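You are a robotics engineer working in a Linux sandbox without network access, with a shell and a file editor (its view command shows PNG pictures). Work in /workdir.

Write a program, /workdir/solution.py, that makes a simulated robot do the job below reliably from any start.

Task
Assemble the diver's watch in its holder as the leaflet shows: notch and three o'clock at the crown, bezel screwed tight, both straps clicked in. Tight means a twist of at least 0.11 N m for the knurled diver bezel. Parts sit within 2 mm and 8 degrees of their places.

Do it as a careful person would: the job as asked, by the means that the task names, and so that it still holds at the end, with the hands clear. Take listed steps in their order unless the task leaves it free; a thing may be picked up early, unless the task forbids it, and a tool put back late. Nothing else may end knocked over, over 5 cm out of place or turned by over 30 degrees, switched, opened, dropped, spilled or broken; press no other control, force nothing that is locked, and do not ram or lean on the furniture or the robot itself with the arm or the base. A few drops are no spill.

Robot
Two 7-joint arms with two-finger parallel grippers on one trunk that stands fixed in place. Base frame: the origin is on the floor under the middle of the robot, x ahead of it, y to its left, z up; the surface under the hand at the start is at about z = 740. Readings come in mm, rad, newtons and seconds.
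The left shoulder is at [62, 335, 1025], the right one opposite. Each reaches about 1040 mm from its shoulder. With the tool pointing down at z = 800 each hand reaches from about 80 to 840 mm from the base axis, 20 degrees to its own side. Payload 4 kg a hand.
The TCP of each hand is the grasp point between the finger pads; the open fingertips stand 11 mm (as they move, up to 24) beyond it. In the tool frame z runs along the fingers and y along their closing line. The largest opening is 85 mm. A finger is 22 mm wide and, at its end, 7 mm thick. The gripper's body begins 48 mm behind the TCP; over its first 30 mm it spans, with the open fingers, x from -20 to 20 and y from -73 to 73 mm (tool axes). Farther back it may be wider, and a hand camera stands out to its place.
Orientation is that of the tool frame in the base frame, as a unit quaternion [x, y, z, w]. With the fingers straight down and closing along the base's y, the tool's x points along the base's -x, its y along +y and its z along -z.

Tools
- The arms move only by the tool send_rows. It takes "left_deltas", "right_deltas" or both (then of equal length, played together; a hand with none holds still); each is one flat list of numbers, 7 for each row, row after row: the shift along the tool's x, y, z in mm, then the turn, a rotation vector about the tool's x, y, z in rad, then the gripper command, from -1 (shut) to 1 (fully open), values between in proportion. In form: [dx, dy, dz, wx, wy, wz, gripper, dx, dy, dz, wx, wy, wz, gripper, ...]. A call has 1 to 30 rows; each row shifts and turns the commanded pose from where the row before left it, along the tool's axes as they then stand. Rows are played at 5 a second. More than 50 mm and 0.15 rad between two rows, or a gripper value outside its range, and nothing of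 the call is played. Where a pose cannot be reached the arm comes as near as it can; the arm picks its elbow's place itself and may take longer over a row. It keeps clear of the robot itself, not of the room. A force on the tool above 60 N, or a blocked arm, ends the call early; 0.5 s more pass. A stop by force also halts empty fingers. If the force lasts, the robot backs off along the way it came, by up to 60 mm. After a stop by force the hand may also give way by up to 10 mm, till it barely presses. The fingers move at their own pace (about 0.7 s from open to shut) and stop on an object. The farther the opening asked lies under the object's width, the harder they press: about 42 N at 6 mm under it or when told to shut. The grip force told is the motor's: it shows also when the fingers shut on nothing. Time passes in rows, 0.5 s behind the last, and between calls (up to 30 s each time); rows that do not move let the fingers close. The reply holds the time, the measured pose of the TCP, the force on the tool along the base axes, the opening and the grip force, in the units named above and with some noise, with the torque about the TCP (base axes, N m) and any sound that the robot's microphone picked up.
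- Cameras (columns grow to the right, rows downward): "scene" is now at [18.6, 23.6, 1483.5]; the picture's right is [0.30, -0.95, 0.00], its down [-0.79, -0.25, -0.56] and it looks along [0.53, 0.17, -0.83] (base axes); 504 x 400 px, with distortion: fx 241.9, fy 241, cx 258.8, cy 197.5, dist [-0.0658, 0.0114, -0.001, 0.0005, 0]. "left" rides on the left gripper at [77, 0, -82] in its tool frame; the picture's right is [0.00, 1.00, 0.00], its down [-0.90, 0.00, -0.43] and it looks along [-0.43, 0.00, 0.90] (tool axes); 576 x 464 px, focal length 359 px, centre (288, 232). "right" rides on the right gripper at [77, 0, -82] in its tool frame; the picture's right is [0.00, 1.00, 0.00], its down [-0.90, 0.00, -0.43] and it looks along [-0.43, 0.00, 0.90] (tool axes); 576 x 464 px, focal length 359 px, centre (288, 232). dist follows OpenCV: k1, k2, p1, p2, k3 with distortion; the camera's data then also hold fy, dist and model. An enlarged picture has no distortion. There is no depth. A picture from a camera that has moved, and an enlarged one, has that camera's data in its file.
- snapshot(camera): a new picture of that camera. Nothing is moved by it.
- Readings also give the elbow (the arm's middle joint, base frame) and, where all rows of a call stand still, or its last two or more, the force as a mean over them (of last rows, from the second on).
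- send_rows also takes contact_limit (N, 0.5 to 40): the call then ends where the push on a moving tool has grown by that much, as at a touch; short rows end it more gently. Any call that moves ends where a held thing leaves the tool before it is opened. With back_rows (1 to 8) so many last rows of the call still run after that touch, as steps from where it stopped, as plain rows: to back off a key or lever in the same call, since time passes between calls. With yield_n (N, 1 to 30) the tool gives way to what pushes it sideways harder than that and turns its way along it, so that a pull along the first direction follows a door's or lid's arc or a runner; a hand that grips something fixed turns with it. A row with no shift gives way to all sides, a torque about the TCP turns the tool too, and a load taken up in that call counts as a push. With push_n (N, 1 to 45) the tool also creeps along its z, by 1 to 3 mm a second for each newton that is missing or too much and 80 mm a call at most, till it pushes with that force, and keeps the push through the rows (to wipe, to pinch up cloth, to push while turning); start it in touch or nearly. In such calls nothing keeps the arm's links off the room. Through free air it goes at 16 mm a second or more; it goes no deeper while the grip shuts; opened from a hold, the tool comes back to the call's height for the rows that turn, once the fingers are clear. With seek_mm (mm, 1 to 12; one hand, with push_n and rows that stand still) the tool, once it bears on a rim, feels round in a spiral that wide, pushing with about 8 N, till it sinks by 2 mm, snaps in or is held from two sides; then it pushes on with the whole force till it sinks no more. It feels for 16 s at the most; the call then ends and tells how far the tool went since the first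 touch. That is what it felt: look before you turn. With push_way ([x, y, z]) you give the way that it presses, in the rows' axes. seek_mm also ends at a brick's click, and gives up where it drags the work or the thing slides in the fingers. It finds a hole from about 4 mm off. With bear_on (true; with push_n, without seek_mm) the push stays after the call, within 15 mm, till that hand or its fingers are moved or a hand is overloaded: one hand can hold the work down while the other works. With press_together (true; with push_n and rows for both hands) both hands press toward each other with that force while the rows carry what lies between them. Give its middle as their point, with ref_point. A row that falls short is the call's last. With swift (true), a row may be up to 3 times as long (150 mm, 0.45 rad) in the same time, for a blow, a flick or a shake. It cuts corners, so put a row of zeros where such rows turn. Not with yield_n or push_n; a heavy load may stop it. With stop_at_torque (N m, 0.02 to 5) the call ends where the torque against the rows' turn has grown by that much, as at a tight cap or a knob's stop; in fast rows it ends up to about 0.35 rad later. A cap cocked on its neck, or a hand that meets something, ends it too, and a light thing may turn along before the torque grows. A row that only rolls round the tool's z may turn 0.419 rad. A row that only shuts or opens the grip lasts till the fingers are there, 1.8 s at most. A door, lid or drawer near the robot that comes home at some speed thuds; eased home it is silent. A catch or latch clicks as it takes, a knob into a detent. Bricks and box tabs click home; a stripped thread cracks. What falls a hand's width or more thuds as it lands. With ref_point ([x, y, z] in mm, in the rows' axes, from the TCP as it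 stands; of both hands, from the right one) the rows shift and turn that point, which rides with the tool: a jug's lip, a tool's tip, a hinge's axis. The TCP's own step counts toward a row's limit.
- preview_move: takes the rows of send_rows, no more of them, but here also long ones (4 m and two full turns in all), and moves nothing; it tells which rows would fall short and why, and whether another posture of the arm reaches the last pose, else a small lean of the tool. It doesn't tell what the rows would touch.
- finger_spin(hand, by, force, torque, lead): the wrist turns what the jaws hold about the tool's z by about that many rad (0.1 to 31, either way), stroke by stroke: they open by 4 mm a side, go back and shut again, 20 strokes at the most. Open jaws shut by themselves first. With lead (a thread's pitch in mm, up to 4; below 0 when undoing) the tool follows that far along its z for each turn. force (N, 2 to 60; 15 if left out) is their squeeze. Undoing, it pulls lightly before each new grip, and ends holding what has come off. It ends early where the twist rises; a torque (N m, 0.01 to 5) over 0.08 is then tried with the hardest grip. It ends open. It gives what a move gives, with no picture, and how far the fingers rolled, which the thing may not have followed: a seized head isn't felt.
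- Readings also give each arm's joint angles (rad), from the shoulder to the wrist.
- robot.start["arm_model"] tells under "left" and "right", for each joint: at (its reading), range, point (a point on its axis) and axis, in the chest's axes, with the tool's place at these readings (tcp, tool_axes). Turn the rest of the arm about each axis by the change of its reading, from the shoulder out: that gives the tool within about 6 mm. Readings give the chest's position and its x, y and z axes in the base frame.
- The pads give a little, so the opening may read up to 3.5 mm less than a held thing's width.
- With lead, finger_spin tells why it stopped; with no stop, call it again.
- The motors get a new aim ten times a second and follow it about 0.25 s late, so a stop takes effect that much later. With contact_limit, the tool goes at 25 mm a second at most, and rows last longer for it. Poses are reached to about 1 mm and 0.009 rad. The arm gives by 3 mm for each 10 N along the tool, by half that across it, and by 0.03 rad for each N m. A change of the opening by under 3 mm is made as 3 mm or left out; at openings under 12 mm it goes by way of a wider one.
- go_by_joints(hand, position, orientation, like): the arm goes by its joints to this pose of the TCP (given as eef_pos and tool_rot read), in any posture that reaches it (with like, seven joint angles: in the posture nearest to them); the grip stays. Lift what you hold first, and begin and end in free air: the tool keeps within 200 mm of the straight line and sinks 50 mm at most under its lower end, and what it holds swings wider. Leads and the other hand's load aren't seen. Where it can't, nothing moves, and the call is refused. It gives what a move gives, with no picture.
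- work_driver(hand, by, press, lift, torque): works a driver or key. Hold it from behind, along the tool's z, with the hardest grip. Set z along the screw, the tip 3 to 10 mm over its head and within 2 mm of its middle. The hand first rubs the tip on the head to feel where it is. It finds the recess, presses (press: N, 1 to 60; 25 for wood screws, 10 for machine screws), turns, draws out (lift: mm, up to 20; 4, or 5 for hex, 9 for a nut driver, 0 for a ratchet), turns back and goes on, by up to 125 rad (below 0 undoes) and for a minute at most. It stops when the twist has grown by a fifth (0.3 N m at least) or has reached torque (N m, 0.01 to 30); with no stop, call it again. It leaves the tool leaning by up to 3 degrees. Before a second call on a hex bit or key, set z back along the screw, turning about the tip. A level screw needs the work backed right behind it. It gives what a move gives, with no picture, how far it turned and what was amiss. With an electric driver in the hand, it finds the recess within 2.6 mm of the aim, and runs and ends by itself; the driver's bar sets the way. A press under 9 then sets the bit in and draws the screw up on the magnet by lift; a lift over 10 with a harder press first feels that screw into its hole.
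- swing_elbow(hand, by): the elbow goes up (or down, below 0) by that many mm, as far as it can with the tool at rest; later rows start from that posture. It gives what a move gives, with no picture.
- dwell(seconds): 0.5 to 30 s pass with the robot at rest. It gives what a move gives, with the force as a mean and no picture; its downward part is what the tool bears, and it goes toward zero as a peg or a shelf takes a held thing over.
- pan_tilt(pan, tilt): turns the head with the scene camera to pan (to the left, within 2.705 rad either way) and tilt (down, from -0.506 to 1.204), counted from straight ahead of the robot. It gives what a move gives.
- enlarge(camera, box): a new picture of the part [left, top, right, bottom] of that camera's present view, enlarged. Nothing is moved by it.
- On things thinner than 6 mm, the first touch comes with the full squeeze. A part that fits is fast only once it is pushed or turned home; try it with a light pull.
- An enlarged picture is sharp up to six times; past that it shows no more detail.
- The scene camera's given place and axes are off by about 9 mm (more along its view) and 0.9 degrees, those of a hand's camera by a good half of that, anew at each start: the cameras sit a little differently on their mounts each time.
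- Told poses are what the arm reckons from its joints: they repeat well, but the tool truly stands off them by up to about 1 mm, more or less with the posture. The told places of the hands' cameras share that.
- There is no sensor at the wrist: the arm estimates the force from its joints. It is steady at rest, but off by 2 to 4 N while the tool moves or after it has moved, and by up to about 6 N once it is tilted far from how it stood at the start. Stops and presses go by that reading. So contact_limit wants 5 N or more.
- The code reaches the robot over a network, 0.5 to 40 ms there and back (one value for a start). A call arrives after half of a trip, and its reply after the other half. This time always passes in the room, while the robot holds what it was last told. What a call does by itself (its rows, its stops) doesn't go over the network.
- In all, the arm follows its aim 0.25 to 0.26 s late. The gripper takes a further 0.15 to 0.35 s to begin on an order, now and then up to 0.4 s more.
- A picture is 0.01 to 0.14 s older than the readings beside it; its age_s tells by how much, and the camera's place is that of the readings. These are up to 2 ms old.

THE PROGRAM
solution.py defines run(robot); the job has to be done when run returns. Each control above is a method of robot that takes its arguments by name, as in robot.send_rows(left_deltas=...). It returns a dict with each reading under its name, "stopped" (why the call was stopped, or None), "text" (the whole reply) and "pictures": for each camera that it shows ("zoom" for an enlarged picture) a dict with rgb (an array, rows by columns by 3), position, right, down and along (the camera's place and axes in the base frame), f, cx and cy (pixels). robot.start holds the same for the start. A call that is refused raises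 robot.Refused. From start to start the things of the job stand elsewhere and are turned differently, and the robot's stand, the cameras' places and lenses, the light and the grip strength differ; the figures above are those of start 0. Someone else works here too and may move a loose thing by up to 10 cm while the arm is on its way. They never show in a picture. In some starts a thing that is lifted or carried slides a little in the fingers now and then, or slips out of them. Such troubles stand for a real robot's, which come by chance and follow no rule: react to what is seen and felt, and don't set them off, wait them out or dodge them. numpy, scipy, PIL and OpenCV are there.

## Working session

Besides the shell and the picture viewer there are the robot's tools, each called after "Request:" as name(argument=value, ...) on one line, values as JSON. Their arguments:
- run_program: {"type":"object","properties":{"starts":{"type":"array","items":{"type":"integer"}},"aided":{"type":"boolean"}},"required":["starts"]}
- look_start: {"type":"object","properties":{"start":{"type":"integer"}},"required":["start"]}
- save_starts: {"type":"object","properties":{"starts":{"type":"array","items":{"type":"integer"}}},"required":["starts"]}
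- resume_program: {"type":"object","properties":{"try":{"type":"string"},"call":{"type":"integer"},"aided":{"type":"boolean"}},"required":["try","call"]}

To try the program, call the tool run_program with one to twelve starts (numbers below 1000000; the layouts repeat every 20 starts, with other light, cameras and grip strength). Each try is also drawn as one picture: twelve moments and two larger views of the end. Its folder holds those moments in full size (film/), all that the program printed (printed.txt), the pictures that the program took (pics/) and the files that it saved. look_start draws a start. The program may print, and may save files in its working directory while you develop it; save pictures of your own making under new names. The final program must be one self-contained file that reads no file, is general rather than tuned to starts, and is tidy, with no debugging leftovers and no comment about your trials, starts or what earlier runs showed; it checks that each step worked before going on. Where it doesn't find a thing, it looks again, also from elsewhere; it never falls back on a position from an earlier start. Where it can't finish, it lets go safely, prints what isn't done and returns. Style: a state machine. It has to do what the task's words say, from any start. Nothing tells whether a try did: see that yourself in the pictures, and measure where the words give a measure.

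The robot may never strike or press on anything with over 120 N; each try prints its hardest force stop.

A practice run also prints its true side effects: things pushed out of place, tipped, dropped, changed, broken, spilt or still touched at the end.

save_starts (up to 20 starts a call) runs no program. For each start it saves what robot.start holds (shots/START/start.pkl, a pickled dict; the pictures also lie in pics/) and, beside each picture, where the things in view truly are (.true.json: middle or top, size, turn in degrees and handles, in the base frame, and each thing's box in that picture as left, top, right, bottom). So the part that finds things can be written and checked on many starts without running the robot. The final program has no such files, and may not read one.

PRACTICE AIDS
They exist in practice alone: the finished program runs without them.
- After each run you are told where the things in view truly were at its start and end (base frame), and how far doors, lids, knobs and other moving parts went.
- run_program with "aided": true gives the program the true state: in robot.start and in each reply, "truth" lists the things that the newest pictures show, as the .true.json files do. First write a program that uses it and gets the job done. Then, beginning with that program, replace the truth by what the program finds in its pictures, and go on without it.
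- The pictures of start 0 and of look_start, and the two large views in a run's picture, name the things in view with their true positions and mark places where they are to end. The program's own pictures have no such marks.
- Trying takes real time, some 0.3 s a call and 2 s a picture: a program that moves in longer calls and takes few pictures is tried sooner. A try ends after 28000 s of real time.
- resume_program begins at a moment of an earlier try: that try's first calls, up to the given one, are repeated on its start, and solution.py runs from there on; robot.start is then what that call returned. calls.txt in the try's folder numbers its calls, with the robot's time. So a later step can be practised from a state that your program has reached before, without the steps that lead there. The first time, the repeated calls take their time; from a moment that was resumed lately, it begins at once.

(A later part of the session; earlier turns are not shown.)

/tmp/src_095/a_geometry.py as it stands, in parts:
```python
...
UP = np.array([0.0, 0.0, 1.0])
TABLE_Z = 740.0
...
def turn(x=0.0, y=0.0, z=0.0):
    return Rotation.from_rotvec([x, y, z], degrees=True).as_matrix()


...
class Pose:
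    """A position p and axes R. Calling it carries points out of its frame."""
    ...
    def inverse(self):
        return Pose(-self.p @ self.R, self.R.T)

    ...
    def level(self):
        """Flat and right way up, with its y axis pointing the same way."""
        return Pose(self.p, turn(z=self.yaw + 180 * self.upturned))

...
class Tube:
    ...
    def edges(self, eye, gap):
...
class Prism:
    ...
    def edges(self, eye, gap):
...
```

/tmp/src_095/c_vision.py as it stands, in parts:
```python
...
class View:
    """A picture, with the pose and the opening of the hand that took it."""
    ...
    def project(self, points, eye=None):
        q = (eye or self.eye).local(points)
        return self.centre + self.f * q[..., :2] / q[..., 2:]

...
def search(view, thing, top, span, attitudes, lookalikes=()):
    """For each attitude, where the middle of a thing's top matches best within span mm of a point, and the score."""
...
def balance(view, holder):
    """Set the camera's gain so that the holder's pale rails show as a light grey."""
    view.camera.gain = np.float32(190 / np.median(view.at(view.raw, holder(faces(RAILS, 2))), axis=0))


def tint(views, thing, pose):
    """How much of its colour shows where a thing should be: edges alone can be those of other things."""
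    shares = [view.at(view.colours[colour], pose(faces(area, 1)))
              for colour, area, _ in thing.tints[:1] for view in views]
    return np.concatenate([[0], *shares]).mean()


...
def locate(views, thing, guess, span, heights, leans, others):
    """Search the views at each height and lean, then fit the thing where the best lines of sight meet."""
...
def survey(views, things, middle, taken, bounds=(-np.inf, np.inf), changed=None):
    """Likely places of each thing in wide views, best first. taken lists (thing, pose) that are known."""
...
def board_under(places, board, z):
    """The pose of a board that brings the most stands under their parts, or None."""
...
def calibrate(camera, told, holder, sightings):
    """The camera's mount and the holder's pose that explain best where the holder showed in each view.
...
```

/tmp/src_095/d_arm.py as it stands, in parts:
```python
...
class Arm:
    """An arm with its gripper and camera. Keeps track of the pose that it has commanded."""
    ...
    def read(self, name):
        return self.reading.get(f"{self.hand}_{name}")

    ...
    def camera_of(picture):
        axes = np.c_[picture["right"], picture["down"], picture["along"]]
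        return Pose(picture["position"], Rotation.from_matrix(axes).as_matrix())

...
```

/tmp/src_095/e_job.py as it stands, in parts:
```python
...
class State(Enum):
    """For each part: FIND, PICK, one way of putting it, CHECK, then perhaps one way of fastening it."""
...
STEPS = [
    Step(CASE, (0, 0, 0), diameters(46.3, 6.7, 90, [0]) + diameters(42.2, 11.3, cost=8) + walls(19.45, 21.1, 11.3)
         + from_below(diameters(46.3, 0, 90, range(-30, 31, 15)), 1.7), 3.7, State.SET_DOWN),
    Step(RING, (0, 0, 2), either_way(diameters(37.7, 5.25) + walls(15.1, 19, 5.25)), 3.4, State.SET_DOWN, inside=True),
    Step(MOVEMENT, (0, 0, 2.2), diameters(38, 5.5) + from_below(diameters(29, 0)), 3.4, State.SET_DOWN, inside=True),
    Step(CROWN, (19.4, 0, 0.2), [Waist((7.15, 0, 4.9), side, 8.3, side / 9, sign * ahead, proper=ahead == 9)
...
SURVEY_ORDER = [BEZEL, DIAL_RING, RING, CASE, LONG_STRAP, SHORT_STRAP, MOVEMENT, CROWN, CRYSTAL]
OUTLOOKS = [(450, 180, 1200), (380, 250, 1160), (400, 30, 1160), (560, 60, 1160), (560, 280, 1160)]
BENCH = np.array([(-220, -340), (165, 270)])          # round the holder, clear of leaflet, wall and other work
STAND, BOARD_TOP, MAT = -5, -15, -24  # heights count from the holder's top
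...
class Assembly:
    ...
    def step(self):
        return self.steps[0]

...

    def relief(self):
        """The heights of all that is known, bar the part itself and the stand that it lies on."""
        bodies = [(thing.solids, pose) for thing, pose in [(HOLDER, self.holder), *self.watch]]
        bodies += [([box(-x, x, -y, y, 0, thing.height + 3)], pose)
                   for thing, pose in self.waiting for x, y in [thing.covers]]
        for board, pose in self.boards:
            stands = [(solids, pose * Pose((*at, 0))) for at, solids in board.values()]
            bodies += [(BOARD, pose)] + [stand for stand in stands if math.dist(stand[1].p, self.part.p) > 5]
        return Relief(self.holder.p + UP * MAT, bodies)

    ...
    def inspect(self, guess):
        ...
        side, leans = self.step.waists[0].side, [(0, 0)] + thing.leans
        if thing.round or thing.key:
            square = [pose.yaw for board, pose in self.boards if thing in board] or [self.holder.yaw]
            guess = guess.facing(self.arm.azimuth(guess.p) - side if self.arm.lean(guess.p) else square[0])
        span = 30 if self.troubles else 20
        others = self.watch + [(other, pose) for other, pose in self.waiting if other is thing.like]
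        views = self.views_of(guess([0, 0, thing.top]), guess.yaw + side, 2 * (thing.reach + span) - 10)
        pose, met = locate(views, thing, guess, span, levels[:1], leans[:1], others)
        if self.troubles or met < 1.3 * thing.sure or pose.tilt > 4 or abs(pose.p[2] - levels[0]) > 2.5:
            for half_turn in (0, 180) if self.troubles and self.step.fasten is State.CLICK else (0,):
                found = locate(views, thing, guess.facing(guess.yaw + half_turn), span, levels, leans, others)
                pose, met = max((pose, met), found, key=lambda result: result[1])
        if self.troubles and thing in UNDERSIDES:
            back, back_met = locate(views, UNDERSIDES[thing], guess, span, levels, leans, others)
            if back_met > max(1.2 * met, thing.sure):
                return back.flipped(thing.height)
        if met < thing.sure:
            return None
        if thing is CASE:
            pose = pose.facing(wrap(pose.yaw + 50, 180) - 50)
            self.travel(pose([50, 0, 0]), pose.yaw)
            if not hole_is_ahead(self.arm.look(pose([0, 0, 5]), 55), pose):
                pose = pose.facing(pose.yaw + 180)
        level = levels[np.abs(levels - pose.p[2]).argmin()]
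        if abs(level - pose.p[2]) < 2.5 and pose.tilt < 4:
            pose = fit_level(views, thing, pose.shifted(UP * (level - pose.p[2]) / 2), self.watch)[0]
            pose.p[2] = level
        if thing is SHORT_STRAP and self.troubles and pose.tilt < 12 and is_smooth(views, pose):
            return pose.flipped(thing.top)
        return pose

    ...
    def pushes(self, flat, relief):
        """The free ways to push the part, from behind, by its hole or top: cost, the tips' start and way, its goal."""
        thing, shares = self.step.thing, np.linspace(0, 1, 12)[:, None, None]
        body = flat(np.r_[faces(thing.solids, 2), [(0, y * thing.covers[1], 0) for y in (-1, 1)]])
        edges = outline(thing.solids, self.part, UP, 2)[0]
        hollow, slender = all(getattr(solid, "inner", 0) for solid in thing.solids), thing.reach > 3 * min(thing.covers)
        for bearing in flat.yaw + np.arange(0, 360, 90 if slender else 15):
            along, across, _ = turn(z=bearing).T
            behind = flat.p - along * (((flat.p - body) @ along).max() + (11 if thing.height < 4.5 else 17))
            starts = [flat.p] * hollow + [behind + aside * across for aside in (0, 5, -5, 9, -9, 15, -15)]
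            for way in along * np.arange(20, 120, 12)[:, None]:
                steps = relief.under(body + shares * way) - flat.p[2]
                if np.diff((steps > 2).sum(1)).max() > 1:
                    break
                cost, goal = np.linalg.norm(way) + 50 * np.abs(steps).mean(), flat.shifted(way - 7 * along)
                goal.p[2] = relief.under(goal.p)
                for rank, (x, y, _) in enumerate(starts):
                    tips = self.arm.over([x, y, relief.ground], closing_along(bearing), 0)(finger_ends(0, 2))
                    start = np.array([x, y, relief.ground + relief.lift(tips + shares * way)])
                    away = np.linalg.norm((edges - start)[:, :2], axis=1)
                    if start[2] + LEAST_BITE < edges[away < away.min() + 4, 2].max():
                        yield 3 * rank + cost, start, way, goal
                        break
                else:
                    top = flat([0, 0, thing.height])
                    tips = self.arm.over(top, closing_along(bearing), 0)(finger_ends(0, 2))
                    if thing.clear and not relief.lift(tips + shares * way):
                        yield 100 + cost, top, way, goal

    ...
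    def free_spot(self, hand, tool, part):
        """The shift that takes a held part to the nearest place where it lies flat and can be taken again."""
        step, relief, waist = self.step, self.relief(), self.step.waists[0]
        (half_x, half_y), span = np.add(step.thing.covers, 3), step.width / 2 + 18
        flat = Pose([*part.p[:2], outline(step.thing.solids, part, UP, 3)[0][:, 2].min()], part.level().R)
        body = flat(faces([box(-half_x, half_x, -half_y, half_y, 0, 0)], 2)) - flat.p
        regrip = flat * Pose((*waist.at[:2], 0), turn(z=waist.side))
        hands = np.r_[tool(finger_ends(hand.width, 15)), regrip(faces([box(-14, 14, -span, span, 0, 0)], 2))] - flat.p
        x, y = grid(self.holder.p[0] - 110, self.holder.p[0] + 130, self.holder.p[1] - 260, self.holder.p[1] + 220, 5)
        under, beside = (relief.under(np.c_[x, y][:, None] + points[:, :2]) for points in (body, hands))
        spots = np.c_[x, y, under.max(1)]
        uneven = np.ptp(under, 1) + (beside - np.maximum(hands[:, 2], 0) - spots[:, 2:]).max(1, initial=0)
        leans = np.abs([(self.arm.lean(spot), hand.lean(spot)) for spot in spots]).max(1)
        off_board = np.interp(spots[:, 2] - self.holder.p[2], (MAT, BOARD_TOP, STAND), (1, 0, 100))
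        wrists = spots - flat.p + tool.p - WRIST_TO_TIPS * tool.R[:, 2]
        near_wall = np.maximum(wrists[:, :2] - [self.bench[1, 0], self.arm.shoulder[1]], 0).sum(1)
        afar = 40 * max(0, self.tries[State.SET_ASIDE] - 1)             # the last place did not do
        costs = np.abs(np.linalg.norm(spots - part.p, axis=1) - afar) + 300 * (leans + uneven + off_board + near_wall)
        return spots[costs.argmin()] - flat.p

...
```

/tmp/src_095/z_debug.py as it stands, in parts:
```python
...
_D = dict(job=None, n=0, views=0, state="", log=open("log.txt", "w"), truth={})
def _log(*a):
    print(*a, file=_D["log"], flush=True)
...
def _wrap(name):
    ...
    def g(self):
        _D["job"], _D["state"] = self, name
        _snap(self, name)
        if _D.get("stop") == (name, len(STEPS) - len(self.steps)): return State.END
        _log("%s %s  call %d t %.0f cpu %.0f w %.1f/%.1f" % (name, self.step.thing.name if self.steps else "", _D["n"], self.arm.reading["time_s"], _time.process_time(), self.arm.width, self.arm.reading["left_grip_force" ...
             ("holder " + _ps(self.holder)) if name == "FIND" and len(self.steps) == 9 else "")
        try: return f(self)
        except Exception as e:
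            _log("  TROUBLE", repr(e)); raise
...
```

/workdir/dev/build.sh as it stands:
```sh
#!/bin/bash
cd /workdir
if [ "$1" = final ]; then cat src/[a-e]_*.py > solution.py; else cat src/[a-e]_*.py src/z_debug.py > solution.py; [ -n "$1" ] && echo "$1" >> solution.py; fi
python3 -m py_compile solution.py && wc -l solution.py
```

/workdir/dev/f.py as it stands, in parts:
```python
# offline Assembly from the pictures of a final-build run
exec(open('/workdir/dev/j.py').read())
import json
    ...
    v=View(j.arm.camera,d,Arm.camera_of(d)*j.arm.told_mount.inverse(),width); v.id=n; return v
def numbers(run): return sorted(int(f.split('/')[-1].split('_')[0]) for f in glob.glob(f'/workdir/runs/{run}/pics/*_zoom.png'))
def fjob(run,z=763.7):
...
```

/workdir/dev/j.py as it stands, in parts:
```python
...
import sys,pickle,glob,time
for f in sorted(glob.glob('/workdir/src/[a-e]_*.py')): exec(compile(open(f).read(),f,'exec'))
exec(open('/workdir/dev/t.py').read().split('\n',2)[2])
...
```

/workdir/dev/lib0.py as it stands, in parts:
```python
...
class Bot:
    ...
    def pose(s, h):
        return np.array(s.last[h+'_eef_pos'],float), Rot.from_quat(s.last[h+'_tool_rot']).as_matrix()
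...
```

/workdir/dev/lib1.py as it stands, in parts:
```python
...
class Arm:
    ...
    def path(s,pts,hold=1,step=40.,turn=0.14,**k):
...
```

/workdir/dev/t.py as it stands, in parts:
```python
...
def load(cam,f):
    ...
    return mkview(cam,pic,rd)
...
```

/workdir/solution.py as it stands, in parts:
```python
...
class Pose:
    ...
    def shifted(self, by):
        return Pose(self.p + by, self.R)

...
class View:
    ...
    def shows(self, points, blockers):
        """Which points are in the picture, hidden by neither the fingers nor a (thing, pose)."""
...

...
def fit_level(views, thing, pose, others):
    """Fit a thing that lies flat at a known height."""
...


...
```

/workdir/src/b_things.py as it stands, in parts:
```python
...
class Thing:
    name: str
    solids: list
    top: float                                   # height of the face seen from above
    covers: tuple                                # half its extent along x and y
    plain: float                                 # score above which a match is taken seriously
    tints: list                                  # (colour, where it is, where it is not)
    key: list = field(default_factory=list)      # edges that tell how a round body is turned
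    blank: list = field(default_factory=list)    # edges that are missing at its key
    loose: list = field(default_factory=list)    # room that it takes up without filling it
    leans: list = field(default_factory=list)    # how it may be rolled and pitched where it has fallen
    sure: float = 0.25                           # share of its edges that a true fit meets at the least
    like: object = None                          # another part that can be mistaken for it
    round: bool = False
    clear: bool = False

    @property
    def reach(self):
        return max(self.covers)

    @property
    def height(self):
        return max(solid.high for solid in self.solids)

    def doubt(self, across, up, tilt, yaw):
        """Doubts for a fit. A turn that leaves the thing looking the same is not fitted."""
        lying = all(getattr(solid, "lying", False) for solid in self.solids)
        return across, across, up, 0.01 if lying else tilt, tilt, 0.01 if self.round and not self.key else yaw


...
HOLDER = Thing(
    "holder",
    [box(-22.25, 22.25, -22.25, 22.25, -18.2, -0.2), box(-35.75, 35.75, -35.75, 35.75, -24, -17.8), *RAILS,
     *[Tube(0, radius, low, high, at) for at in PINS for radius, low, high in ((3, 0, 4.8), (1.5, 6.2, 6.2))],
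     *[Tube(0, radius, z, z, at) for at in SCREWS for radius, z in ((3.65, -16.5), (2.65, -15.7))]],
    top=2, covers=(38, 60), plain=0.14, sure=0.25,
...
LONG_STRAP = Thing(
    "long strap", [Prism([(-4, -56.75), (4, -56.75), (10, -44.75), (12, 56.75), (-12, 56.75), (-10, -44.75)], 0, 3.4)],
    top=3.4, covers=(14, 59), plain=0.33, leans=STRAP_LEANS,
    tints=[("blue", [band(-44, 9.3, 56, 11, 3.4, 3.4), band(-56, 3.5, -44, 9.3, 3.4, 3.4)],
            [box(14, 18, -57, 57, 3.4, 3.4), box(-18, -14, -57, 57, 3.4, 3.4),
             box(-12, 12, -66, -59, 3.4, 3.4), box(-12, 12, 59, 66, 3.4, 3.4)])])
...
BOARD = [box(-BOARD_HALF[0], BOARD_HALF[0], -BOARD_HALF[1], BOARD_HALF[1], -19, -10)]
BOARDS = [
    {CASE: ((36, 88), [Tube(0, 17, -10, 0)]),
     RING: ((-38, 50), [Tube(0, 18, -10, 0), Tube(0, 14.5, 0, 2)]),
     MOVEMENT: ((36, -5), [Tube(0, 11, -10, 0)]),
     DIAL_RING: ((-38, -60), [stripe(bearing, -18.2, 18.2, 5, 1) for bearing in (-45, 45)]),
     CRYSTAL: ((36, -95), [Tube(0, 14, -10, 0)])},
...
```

```bash
cd /workdir; cat > dev/re282.py <<'E'
import sys, json, pickle, glob, os, time
sys.path.insert(0,'/workdir')
import importlib.util
src=''.join(open(f).read() for f in sorted(glob.glob('/workdir/src/[a-e]_*.py')))
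exec(compile(src,'sol','exec'))
np.set_printoptions(suppress=True,precision=2,linewidth=200)
run,start=sys.argv[1],sys.argv[2]
st=pickle.load(open(f'/workdir/shots/{start}/start.pkl','rb'))
truth={}
for f in glob.glob(f'/workdir/shots/{start}/pics/*.true.json'):
    d=json.load(open(f)); d=d if isinstance(d,list) else d.get('things',d)
    for t in d: truth[t['name']]=t
for k,t in truth.items():
    if 'strap' in k or 'holder' in k: print(k,{a:b for a,b in t.items() if a!='box'})
class R: start=st
arm=Arm(R,'left')
def view(i,w=85):
    j=json.load(open(f'/workdir/runs/{run}/pics/{i:03d}_zoom.json')); j['rgb']=cv2.imread(f'/workdir/runs/{run}/pics/{i:03d}_zoom.png')[...,::-1].copy()
    return View(arm.camera,j,Arm.camera_of(j)*arm.told_mount.inverse(),w)
ids=sorted(int(os.path.basename(f)[:3]) for f in glob.glob(f'/workdir/runs/{run}/pics/*_zoom.png'))
ov=[view(i) for i in ids[:6]]
arm.camera.gain[:]=105/np.mean([v.raw for v in ov])
holder=first=survey(ov,[HOLDER],[*OUTLOOKS[0][:2],TABLE_Z-MAT],[])[HOLDER][0]
sightings=[]
for i in ids[6:13]:
    v=view(i); attitudes=[turn(z=holder.yaw+s) for s in (-3,0,3)]; guesses=[]
    for z in (-8,0,8) if len(sightings)<3 else (0,):
        (top,_),att=max(zip(search(v,HOLDER,holder([0,0,HOLDER.top+z]),25,attitudes),attitudes),key=lambda r:r[0][1]); guesses.append(Pose(top-UP*HOLDER.top,att))
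    seen,met=max((fit([v],HOLDER,g,(2,2,5,1,1,2)) for g in guesses),key=lambda r:r[1])
    sightings.append((v,v.eye,seen)); holder,miss=calibrate(arm.camera,arm.told_mount,first,sightings)
holder=holder.level(); balance(sightings[-1][0],holder); print('holder',holder.p,holder.yaw,miss)
places=survey(ov,SURVEY_ORDER,[*OUTLOOKS[0][:2],holder.p[2]],[(HOLDER,holder)],holder.p[:2]+BENCH)
b=board_under(places,BOARDS[1],holder.p[2]+STAND); guess=b*Pose((*BOARDS[1][LONG_STRAP][0],0)); print('guess',guess.p,guess.yaw)
views=[view(int(i)) for i in sys.argv[3:5]]
levels=holder.p[2]+np.array([STAND,BOARD_TOP,MAT,2,11]); th=LONG_STRAP
others=[(s.thing,holder*Pose(s.seat)) for s in STEPS[:-1]]
_fit=fit
def fit(*a,**k):
    p,m=_fit(*a,**k); print('   fit',p.p-[0,0,holder.p[2]],'yaw %.1f tilt %.1f met %.2f tint %.2f'%(p.yaw,p.tilt,m,tint(a[0],a[1],p)),p.R[2]); return p,m
p,m=locate(views,th,guess,20,levels[:1],[(0,0)],others); print('first',m)
p2,m2=locate(views,th,guess,20,levels,[(0,0)]+th.leans,others); print('second',p2.p,p2.tilt,m2)
out=[]
for v in views:
    im=cv2.resize(v.raw[...,::-1].copy(),None,fx=2,fy=2)
    for q,c in ((p,(0,255,255)),(p2,(0,0,255))):
        for x,y in v.project(v.edges(th,q,1.5)[0]): cv2.circle(im,(int(2*x+1),int(2*y+1)),1,c,-1)
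    out.append(im)
cv2.imwrite('/tmp/re.png',np.hstack(out))
E
time python3 dev/re282.py 095_start282 282 543 545
```

```text
short diver strap {'name': 'short diver strap', 'centre': [440.0, 35.0, 762.0], 'size': [24.0, 89.0, 5.0], 'yaw': -74.0, 'tilt': 0, 'foot_top_z': [759.0, 764.0]}
long diver strap {'name': 'long diver strap', 'centre': [457.0, -35.0, 761.0], 'size': [24.0, 114.0, 4.0], 'yaw': -74.0, 'tilt': 0, 'foot_top_z': [759.0, 763.0]}
strap parts board {'name': 'strap parts board', 'centre': [491.0, 12.0, 752.0], 'size': [150.0, 270.0, 25.0], 'yaw': -74.0, 'tilt': 0, 'foot_top_z': [740.0, 765.0]}
holder [520.91 154.36 762.  ] -89.8387131967062 0.11724716773666366
guess [458.34 -37.18 757.  ] -74.9381657454821
   fit [458.23 -36.61  -7.14] yaw -74.1 tilt 6.4 met 0.48 tint 1.00 [ 0.11 -0.03  0.99]
first 0.4769695857144007
   fit [457.04 -36.44  -5.53] yaw -73.8 tilt 4.4 met 0.58 tint 1.00 [-0.08  0.01  1.  ]
   fit [456.94 -37.19  -7.81] yaw -74.1 tilt 7.6 met 0.55 tint 1.00 [ 0.13 -0.    0.99]
   fit [460.93 -35.07  -3.5 ] yaw -74.1 tilt 11.4 met 0.34 tint 0.96 [ 0.16 -0.11  0.98]
   fit [460.1  -34.47   1.88] yaw -73.9 tilt 9.9 met 0.30 tint 0.95 [0.16 0.05 0.99]
   fit [457.37 -37.21  -6.73] yaw -74.1 tilt 9.2 met 0.48 tint 1.00 [ 0.16 -0.01  0.99]
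   fit [457.07 -36.43  -5.51] yaw -73.8 tilt 4.5 met 0.58 tint 1.00 [-0.08  0.01  1.  ]
   fit [456.8  -37.16  -7.82] yaw -73.9 tilt 6.7 met 0.55 tint 1.00 [ 0.12 -0.    0.99]
   fit [458.34 -36.66  -6.78] yaw -74.0 tilt 9.6 met 0.50 tint 1.00 [ 0.16 -0.04  0.99]
   fit [457.37 -36.19  -5.33] yaw -73.9 tilt 5.4 met 0.57 tint 1.00 [-0.09  0.01  1.  ]
   fit [457.11 -37.04  -7.35] yaw -73.9 tilt 8.3 met 0.53 tint 1.00 [ 0.14 -0.03  0.99]
second [457.04 -36.44 756.47] 4.436888347019693 0.5822562553883083
real	1m41.514s
user	1m44.392s
sys	0m0.710s
```

```bash
cd /workdir; cp solution.py /tmp/solution_095.py; python3 - <<'E'
import re
def sub(f,a,b):
    s=open(f).read(); assert s.count(a)==1,(f,a,s.count(a)); open(f,'w').write(s.replace(a,b))
sub('src/b_things.py','''    def doubt(self, across, up, tilt, yaw):
''','''    @property
    def slender(self):
        return self.reach > 3 * min(self.covers)

    def lies_flat(self, pose, z):
        """Whether it lies flat at that height, as far as views can tell: a slender thing's roll hardly shows."""
        roll, pitch = np.degrees(np.arcsin(np.clip(pose.R[2, :2], -1, 1)))
        return abs(pose.p[2] - z) < 2.5 and math.hypot(roll * (0.4 if self.slender else 1), pitch) < 4

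    def doubt(self, across, up, tilt, yaw):
''')
e='src/e_job.py'
sub(e,"if self.troubles or met < 1.3 * thing.sure or pose.tilt > 4 or abs(pose.p[2] - levels[0]) > 2.5:","if self.troubles or met < 1.3 * thing.sure or not thing.lies_flat(pose, levels[0]):")
sub(e,"if abs(level - pose.p[2]) < 2.5 and pose.tilt < 4:","if thing.lies_flat(pose, level):")
sub(e,'''        hollow, slender = all(getattr(solid, "inner", 0) for solid in thing.solids), thing.reach > 3 * min(thing.covers)
        for bearing in flat.yaw + np.arange(0, 360, 90 if slender else 15):''','''        hollow = all(getattr(solid, "inner", 0) for solid in thing.solids)
        for bearing in flat.yaw + np.arange(0, 360, 90 if thing.slender else 15):''')
sub(e,'''    def relief(self):
        """The heights of all that is known, bar the part itself and the stand that it lies on."""''','''    def relief(self, lifted=False):
        """The heights of all that is known, bar the part itself and, until it is lifted, the stand that it lies on."""''')
sub(e,'''            bodies += [(BOARD, pose)] + [stand for stand in stands if math.dist(stand[1].p, self.part.p) > 5]''','''            bodies += [(BOARD, pose)] + [stand for stand in stands if lifted or math.dist(stand[1].p, self.part.p) > 5]''')
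sub(e,"step, relief, waist = self.step, self.relief(), self.step.waists[0]","step, relief, waist = self.step, self.relief(lifted=True), self.step.waists[0]")
sub('src/z_debug.py','''        if _D.get("stop") == (name''','''        if _time.time() > _D.get("until", 1e18): _log("OUT OF TIME"); print("out of wall time"); return State.END
        if _D.get("stop") == (name''')
E
awk 'length>120{print FILENAME": "FNR}' src/[a-e]_*.py
cat >> dev/re282.py <<'E'
print('flat?',th.lies_flat(p,levels[0]),th.lies_flat(p2,levels[0]))
for q in (p,p2): fit_level(views,th,q.shifted(UP*(levels[0]-q.p[2])/2),others)
E
sed -i 's/^p2,m2=locate.*/p2=Pose([457.04,-36.44,756.47],turn(z=-73.8)@turn(y=4.4))/' dev/re282.py
python3 dev/re282.py 095_start282 282 543 545 | tail -6
```

```text
guess [458.34 -37.18 757.  ] -74.9381657454821
   fit [458.23 -36.61  -7.14] yaw -74.1 tilt 6.4 met 0.48 tint 1.00 [ 0.11 -0.03  0.99]
first 0.4769695857144007
flat? True True
   fit [456.94 -36.6   -6.07] yaw -73.8 tilt 0.0 met 0.50 tint 1.00 [-0. -0.  1.]
   fit [457.51 -36.41  -5.27] yaw -73.8 tilt 0.0 met 0.46 tint 1.00 [-0.  0.  1.]
```

```bash
cd /workdir; U=$(( $(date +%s) + 3300 )); dev/build.sh "_D['until'] = $U; _stress(drops=1, only=(7, 8))"; tail -1 solution.py
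```

```text
2244 solution.py
_D['until'] = 1798607294; _stress(drops=1, only=(7, 8))
```

Request:
run_program(starts=[282,172,175,177,170,173], aided=true)

```text
start 282: the program ran to its end; ended at 815 s after 475 calls; force stops 0; side effects: none; picture: runs/097_start282/film.png
truly, at the start (base frame, mm): steel diver case middle [537.0, 247.0, 765.0], turned -93.0 degrees; notched casing ring middle [503.0, 322.0, 761.0], turned -93.0 degrees; blue dial movement middle [444.0, 251.0, 763.0], turned -93.0 degrees; stemmed diver crown middle [571.0, 78.0, 763.0], turned -74.0 degrees; orange dial ring middle [393.0, 327.0, 760.0], turned -93.0 degrees; thick diver crystal middle [354.0, 255.0, 761.0], turned -93.0 degrees; knurled diver bezel middle [592.0, 4.0, 763.0], turned -74.0 degrees; short diver strap middle [440.0, 35.0, 762.0], turned -74.0 degrees; long diver strap middle [457.0, -35.0, 761.0], turned -74.0 degrees; case parts board middle [451.0, 287.0, 750.0], turned -93.0 degrees; strap parts board middle [491.0, 12.0, 752.0], turned -74.0 degrees; clock battery middle [407.0, -227.0, 761.0], turned -90.0 degrees; rubber shaft washer middle [407.0, -305.0, 760.0], turned -90.0 degrees; washer board middle [407.0, -315.0, 750.0], turned -90.0 degrees
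truly, at the end (base frame, mm): steel diver case middle [519.0, 155.0, 770.0], turned -90.0 degrees; notched casing ring middle [518.0, 155.0, 768.0], turned -90.0 degrees; blue dial movement middle [519.0, 155.0, 769.0], turned -90.0 degrees; stemmed diver crown middle [519.0, 135.0, 768.0], turned -91.0 degrees; orange dial ring middle [519.0, 155.0, 773.0], turned -91.0 degrees; thick diver crystal middle [519.0, 155.0, 775.0], turned -91.0 degrees; knurled diver bezel middle [519.0, 155.0, 775.0], turned -128.0 degrees; short diver strap middle [522.0, 29.0, 752.0], turned -101.0 degrees; long diver strap middle [470.0, -61.0, 761.0], turned -71.0 degrees; strap parts board middle [501.0, -13.0, 752.0], turned -71.0 degrees; case parts board middle [451.0, 287.0, 750.0], turned -93.0 degrees; clock battery middle [407.0, -227.0, 761.0], turned -90.0 degrees; leaflet middle [836.0, 73.0, 873.0], turned -101.0 degrees; knurled shaft nut middle [407.0, -415.0, 762.0], turned -90.0 degrees; brass shaft washer middle [407.0, -360.0, 760.0], turned -90.0 degrees; rubber shaft washer middle [407.0, -305.0, 760.0], turned -90.0 degrees
LAY_ON, short strap: dropped on purpose
CHECK, short strap: it is not at its seat
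PICK, short strap: something is in the way of the hand
out of wall time

start 172: the program ran to its end; ended at 1089 s after 642 calls; force stops 0; side effects: none; picture: runs/097_start172/film.png
truly, at the start (base frame, mm): steel diver case middle [548.0, 285.0, 765.0], turned -85.0 degrees; notched casing ring middle [504.0, 355.0, 761.0], turned -85.0 degrees; blue dial movement middle [456.0, 277.0, 763.0], turned -85.0 degrees; stemmed diver crown middle [548.0, -8.0, 763.0], turned -114.0 degrees; orange dial ring middle [394.0, 345.0, 760.0], turned -85.0 degrees; thick diver crystal middle [366.0, 268.0, 761.0], turned -85.0 degrees; knurled diver bezel middle [517.0, -79.0, 763.0], turned -114.0 degrees; short diver strap middle [420.0, 42.0, 762.0], turned -114.0 degrees; long diver strap middle [388.0, -23.0, 761.0], turned -114.0 degrees; strap parts board middle [444.0, -8.0, 752.0], turned -114.0 degrees; clock battery middle [307.0, -227.0, 761.0], turned -90.0 degrees; case parts board middle [457.0, 313.0, 750.0], turned -85.0 degrees; rubber shaft washer middle [307.0, -305.0, 760.0], turned -90.0 degrees; washer board middle [307.0, -315.0, 750.0], turned -90.0 degrees; blue dial pan middle [470.0, -330.0, 760.0], turned -90.0 degrees; leaflet middle [745.0, 197.0, 873.0], turned -92.0 degrees
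truly, at the end (base frame, mm): steel diver case middle [421.0, 155.0, 770.0], turned -90.0 degrees; notched casing ring middle [421.0, 155.0, 768.0], turned -91.0 degrees; blue dial movement middle [421.0, 155.0, 769.0], turned -90.0 degrees; stemmed diver crown middle [421.0, 134.0, 768.0], turned -93.0 degrees; orange dial ring middle [422.0, 155.0, 773.0], turned -91.0 degrees; thick diver crystal middle [421.0, 155.0, 775.0], turned -91.0 degrees; knurled diver bezel middle [421.0, 155.0, 775.0], turned -126.0 degrees; short diver strap middle [490.0, 156.0, 769.0], turned -89.0 degrees; long diver strap middle [363.0, 56.0, 757.0], turned -106.0 degrees; strap parts board middle [443.0, -7.0, 752.0], turned -114.0 degrees; knurled shaft nut middle [307.0, -415.0, 762.0], turned -90.0 degrees; brass shaft washer middle [307.0, -360.0, 760.0], turned -90.0 degrees; rubber shaft washer middle [307.0, -305.0, 760.0], turned -90.0 degrees; blue dial pan middle [470.0, -330.0, 760.0], turned -90.0 degrees; case parts board middle [457.0, 313.0, 750.0], turned -85.0 degrees; washer board middle [307.0, -315.0, 750.0], turned -90.0 degrees
SET_DOWN, case: stopped in row 9 (left hand): the held thing left the tool; the commanded pose is now the measured one
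CHECK, case: the case is not seated in the holder
LAY_ON, short strap: dropped on purpose
CHECK, short strap: it is not at its seat
LAY_ON, long strap: dropped on purpose
CHECK, long strap: it is not at its seat
out of wall time

start 175: the program ran to its end; ended at 1092 s after 725 calls; force stops 0; side effects: none; picture: runs/097_start175/film.png
truly, at the start (base frame, mm): steel diver case middle [620.0, 250.0, 765.0], turned -99.0 degrees; notched casing ring middle [593.0, 329.0, 761.0], turned -99.0 degrees; blue dial movement middle [528.0, 264.0, 763.0], turned -99.0 degrees; stemmed diver crown middle [648.0, 38.0, 763.0], turned -82.0 degrees; orange dial ring middle [485.0, 345.0, 760.0], turned -99.0 degrees; thick diver crystal middle [439.0, 277.0, 761.0], turned -99.0 degrees; knurled diver bezel middle [659.0, -39.0, 763.0], turned -82.0 degrees; short diver strap middle [512.0, 12.0, 762.0], turned -82.0 degrees; long diver strap middle [520.0, -59.0, 761.0], turned -82.0 degrees; case parts board middle [538.0, 299.0, 750.0], turned -99.0 degrees; clock battery middle [457.0, -227.0, 761.0], turned -90.0 degrees; strap parts board middle [560.0, -17.0, 752.0], turned -82.0 degrees; rubber shaft washer middle [457.0, -305.0, 760.0], turned -90.0 degrees; washer board middle [457.0, -315.0, 750.0], turned -90.0 degrees; brass shaft washer middle [457.0, -360.0, 760.0], turned -90.0 degrees; blue dial pan middle [620.0, -330.0, 760.0], turned -90.0 degrees
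truly, at the end (base frame, mm): steel diver case middle [570.0, 156.0, 770.0], turned -90.0 degrees; notched casing ring middle [570.0, 156.0, 768.0], turned -90.0 degrees; blue dial movement middle [570.0, 156.0, 769.0], turned -91.0 degrees; stemmed diver crown middle [570.0, 136.0, 768.0], turned -90.0 degrees; orange dial ring middle [570.0, 156.0, 773.0], turned -92.0 degrees; thick diver crystal middle [570.0, 156.0, 775.0], turned -92.0 degrees; knurled diver bezel middle [570.0, 156.0, 775.0], turned -125.0 degrees; short diver strap middle [639.0, 156.0, 769.0], turned -91.0 degrees; long diver strap middle [488.0, 157.0, 768.0], turned -91.0 degrees; case parts board middle [538.0, 299.0, 750.0], turned -99.0 degrees; strap parts board middle [560.0, -17.0, 752.0], turned -82.0 degrees; knurled shaft nut middle [457.0, -415.0, 762.0], turned -90.0 degrees; brass shaft washer middle [457.0, -360.0, 760.0], turned -90.0 degrees; rubber shaft washer middle [457.0, -305.0, 760.0], turned -90.0 degrees; washer board middle [457.0, -315.0, 750.0], turned -90.0 degrees; leaflet middle [865.0, 121.0, 873.0], turned -83.0 degrees
LAY_ON, short strap: dropped on purpose
CHECK, short strap: it is not at its seat
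LAY_ON, long strap: dropped on purpose
CHECK, long strap: it is not at its seat
The watch is assembled.

start 177: the program ran to its end; ended at 914 s after 533 calls; force stops 0; side effects: none; picture: runs/097_start177/film.png
truly, at the start (base frame, mm): steel diver case middle [598.0, 296.0, 765.0], turned -77.0 degrees; notched casing ring middle [544.0, 359.0, 761.0], turned -77.0 degrees; blue dial movement middle [508.0, 274.0, 763.0], turned -77.0 degrees; stemmed diver crown middle [566.0, 72.0, 763.0], turned -79.0 degrees; orange dial ring middle [437.0, 334.0, 760.0], turned -77.0 degrees; thick diver crystal middle [420.0, 253.0, 761.0], turned -77.0 degrees; knurled diver bezel middle [582.0, -4.0, 763.0], turned -79.0 degrees; short diver strap middle [433.0, 40.0, 762.0], turned -79.0 degrees; long diver strap middle [444.0, -32.0, 761.0], turned -79.0 degrees; strap parts board middle [481.0, 13.0, 752.0], turned -79.0 degrees; clock battery middle [407.0, -227.0, 761.0], turned -90.0 degrees; case parts board middle [505.0, 310.0, 750.0], turned -77.0 degrees; rubber shaft washer middle [407.0, -305.0, 760.0], turned -90.0 degrees; washer board middle [407.0, -315.0, 750.0], turned -90.0 degrees
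truly, at the end (base frame, mm): steel diver case middle [519.0, 155.0, 770.0], turned -90.0 degrees; notched casing ring middle [519.0, 155.0, 768.0], turned -90.0 degrees; blue dial movement middle [519.0, 155.0, 769.0], turned -91.0 degrees; stemmed diver crown middle [519.0, 135.0, 768.0], turned -91.0 degrees; orange dial ring middle [519.0, 155.0, 773.0], turned -90.0 degrees; thick diver crystal middle [519.0, 155.0, 775.0], turned -92.0 degrees; knurled diver bezel middle [519.0, 155.0, 775.0], turned -118.0 degrees; short diver strap middle [500.0, 73.0, 752.0], turned -80.0 degrees; long diver strap middle [444.0, -32.0, 761.0], turned -79.0 degrees; strap parts board middle [481.0, 12.0, 752.0], turned -79.0 degrees; case parts board middle [505.0, 310.0, 750.0], turned -77.0 degrees; leaflet middle [785.0, 37.0, 873.0], turned -91.0 degrees; knurled shaft nut middle [407.0, -415.0, 762.0], turned -90.0 degrees; brass shaft washer middle [407.0, -360.0, 760.0], turned -90.0 degrees; rubber shaft washer middle [407.0, -305.0, 760.0], turned -90.0 degrees; washer board middle [407.0, -315.0, 750.0], turned -90.0 degrees
LAY_ON, short strap: dropped on purpose
CHECK, short strap: it is not at its seat
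LAY_ON, short strap: stopped in row 6 (left hand): the held thing left the tool; the commanded pose is now the measured one
CHECK, short strap: it is not at its seat
LAY_ON, short strap: stopped in row 2 (left hand): the held thing left the tool; the commanded pose is now the measured one
CHECK, short strap: it is not at its seat
out of wall time

start 170: the program ran to its end; ended at 965 s after 599 calls; force stops 0; side effects: none; picture: runs/097_start170/film.png
truly, at the start (base frame, mm): steel diver case middle [679.0, 284.0, 765.0], turned -94.0 degrees; notched casing ring middle [647.0, 361.0, 761.0], turned -94.0 degrees; blue dial movement middle [586.0, 291.0, 763.0], turned -94.0 degrees; stemmed diver crown middle [692.0, 59.0, 763.0], turned -81.0 degrees; orange dial ring middle [537.0, 369.0, 760.0], turned -94.0 degrees; thick diver crystal middle [497.0, 298.0, 761.0], turned -94.0 degrees; knurled diver bezel middle [703.0, -18.0, 763.0], turned -81.0 degrees; short diver strap middle [557.0, 33.0, 762.0], turned -81.0 degrees; long diver strap middle [565.0, -39.0, 761.0], turned -81.0 degrees; clock battery middle [457.0, -227.0, 761.0], turned -90.0 degrees; strap parts board middle [604.0, 3.0, 752.0], turned -81.0 degrees; rubber shaft washer middle [457.0, -305.0, 760.0], turned -90.0 degrees; washer board middle [457.0, -315.0, 750.0], turned -90.0 degrees; case parts board middle [594.0, 327.0, 750.0], turned -94.0 degrees; brass shaft washer middle [457.0, -360.0, 760.0], turned -90.0 degrees; blue dial pan middle [620.0, -330.0, 760.0], turned -90.0 degrees
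truly, at the end (base frame, mm): steel diver case middle [571.0, 155.0, 770.0], turned -91.0 degrees; notched casing ring middle [571.0, 156.0, 768.0], turned -91.0 degrees; blue dial movement middle [571.0, 156.0, 769.0], turned -93.0 degrees; stemmed diver crown middle [571.0, 134.0, 768.0], turned -94.0 degrees; orange dial ring middle [571.0, 155.0, 773.0], turned -92.0 degrees; thick diver crystal middle [571.0, 155.0, 775.0], turned -91.0 degrees; knurled diver bezel middle [571.0, 155.0, 775.0], turned -175.0 degrees; short diver strap middle [640.0, 155.0, 769.0], turned -90.0 degrees; long diver strap middle [506.0, 107.0, 745.0], turned -88.0 degrees; strap parts board middle [601.0, -18.0, 752.0], turned -87.0 degrees; case parts board middle [594.0, 327.0, 750.0], turned -94.0 degrees; knurled shaft nut middle [457.0, -415.0, 762.0], turned -90.0 degrees; brass shaft washer middle [457.0, -360.0, 760.0], turned -90.0 degrees; rubber shaft washer middle [457.0, -305.0, 760.0], turned -90.0 degrees; washer board middle [457.0, -315.0, 750.0], turned -90.0 degrees; clock battery middle [457.0, -227.0, 761.0], turned -90.0 degrees
LAY_ON, short strap: dropped on purpose
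CHECK, short strap: it is not at its seat
LAY_ON, long strap: dropped on purpose
CHECK, long strap: it is not at its seat
out of wall time

start 173: the program ran to its end; ended at 1207 s after 799 calls; force stops 0; side effects: none; picture: runs/097_start173/film.png
truly, at the start (base frame, mm): steel diver case middle [615.0, 305.0, 765.0], turned -105.0 degrees; notched casing ring middle [598.0, 387.0, 761.0], turned -105.0 degrees; blue dial movement middle [525.0, 330.0, 763.0], turned -105.0 degrees; stemmed diver crown middle [609.0, 28.0, 763.0], turned -110.0 degrees; orange dial ring middle [492.0, 416.0, 760.0], turned -105.0 degrees; thick diver crystal middle [439.0, 354.0, 761.0], turned -105.0 degrees; knurled diver bezel middle [582.0, -45.0, 763.0], turned -110.0 degrees; short diver strap middle [477.0, 69.0, 762.0], turned -110.0 degrees; long diver strap middle [451.0, 2.0, 761.0], turned -110.0 degrees; clock battery middle [407.0, -177.0, 761.0], turned -90.0 degrees; strap parts board middle [505.0, 21.0, 752.0], turned -110.0 degrees; rubber shaft washer middle [407.0, -255.0, 760.0], turned -90.0 degrees; washer board middle [407.0, -265.0, 750.0], turned -90.0 degrees; case parts board middle [540.0, 363.0, 750.0], turned -105.0 degrees; brass shaft washer middle [407.0, -310.0, 760.0], turned -90.0 degrees; blue dial pan middle [570.0, -280.0, 760.0], turned -90.0 degrees
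truly, at the end (base frame, mm): steel diver case middle [521.0, 205.0, 770.0], turned -90.0 degrees; notched casing ring middle [521.0, 205.0, 768.0], turned -93.0 degrees; blue dial movement middle [521.0, 205.0, 769.0], turned -90.0 degrees; orange dial ring middle [521.0, 205.0, 773.0], turned -90.0 degrees; thick diver crystal middle [522.0, 205.0, 775.0], turned -90.0 degrees; knurled diver bezel middle [521.0, 205.0, 775.0], turned -126.0 degrees; short diver strap middle [590.0, 205.0, 769.0], turned -91.0 degrees; long diver strap middle [446.0, 90.0, 759.0], turned -104.0 degrees; strap parts board middle [505.0, 21.0, 752.0], turned -110.0 degrees; clock battery middle [407.0, -177.0, 761.0], turned -90.0 degrees; knurled shaft nut middle [407.0, -365.0, 762.0], turned -90.0 degrees; brass shaft washer middle [407.0, -310.0, 760.0], turned -90.0 degrees; case parts board middle [540.0, 363.0, 750.0], turned -105.0 degrees; rubber shaft washer middle [407.0, -255.0, 760.0], turned -90.0 degrees; washer board middle [407.0, -265.0, 750.0], turned -90.0 degrees; blue dial pan middle [570.0, -280.0, 760.0], turned -90.0 degrees
SET_DOWN, casing ring: stopped in row 5 (left hand): the held thing left the tool; the commanded pose is now the measured one
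CHECK, casing ring: it is not at its seat
LAY_ON, short strap: dropped on purpose
CHECK, short strap: it is not at its seat
LAY_ON, long strap: dropped on purpose
CHECK, long strap: it is not at its seat
out of wall time
```

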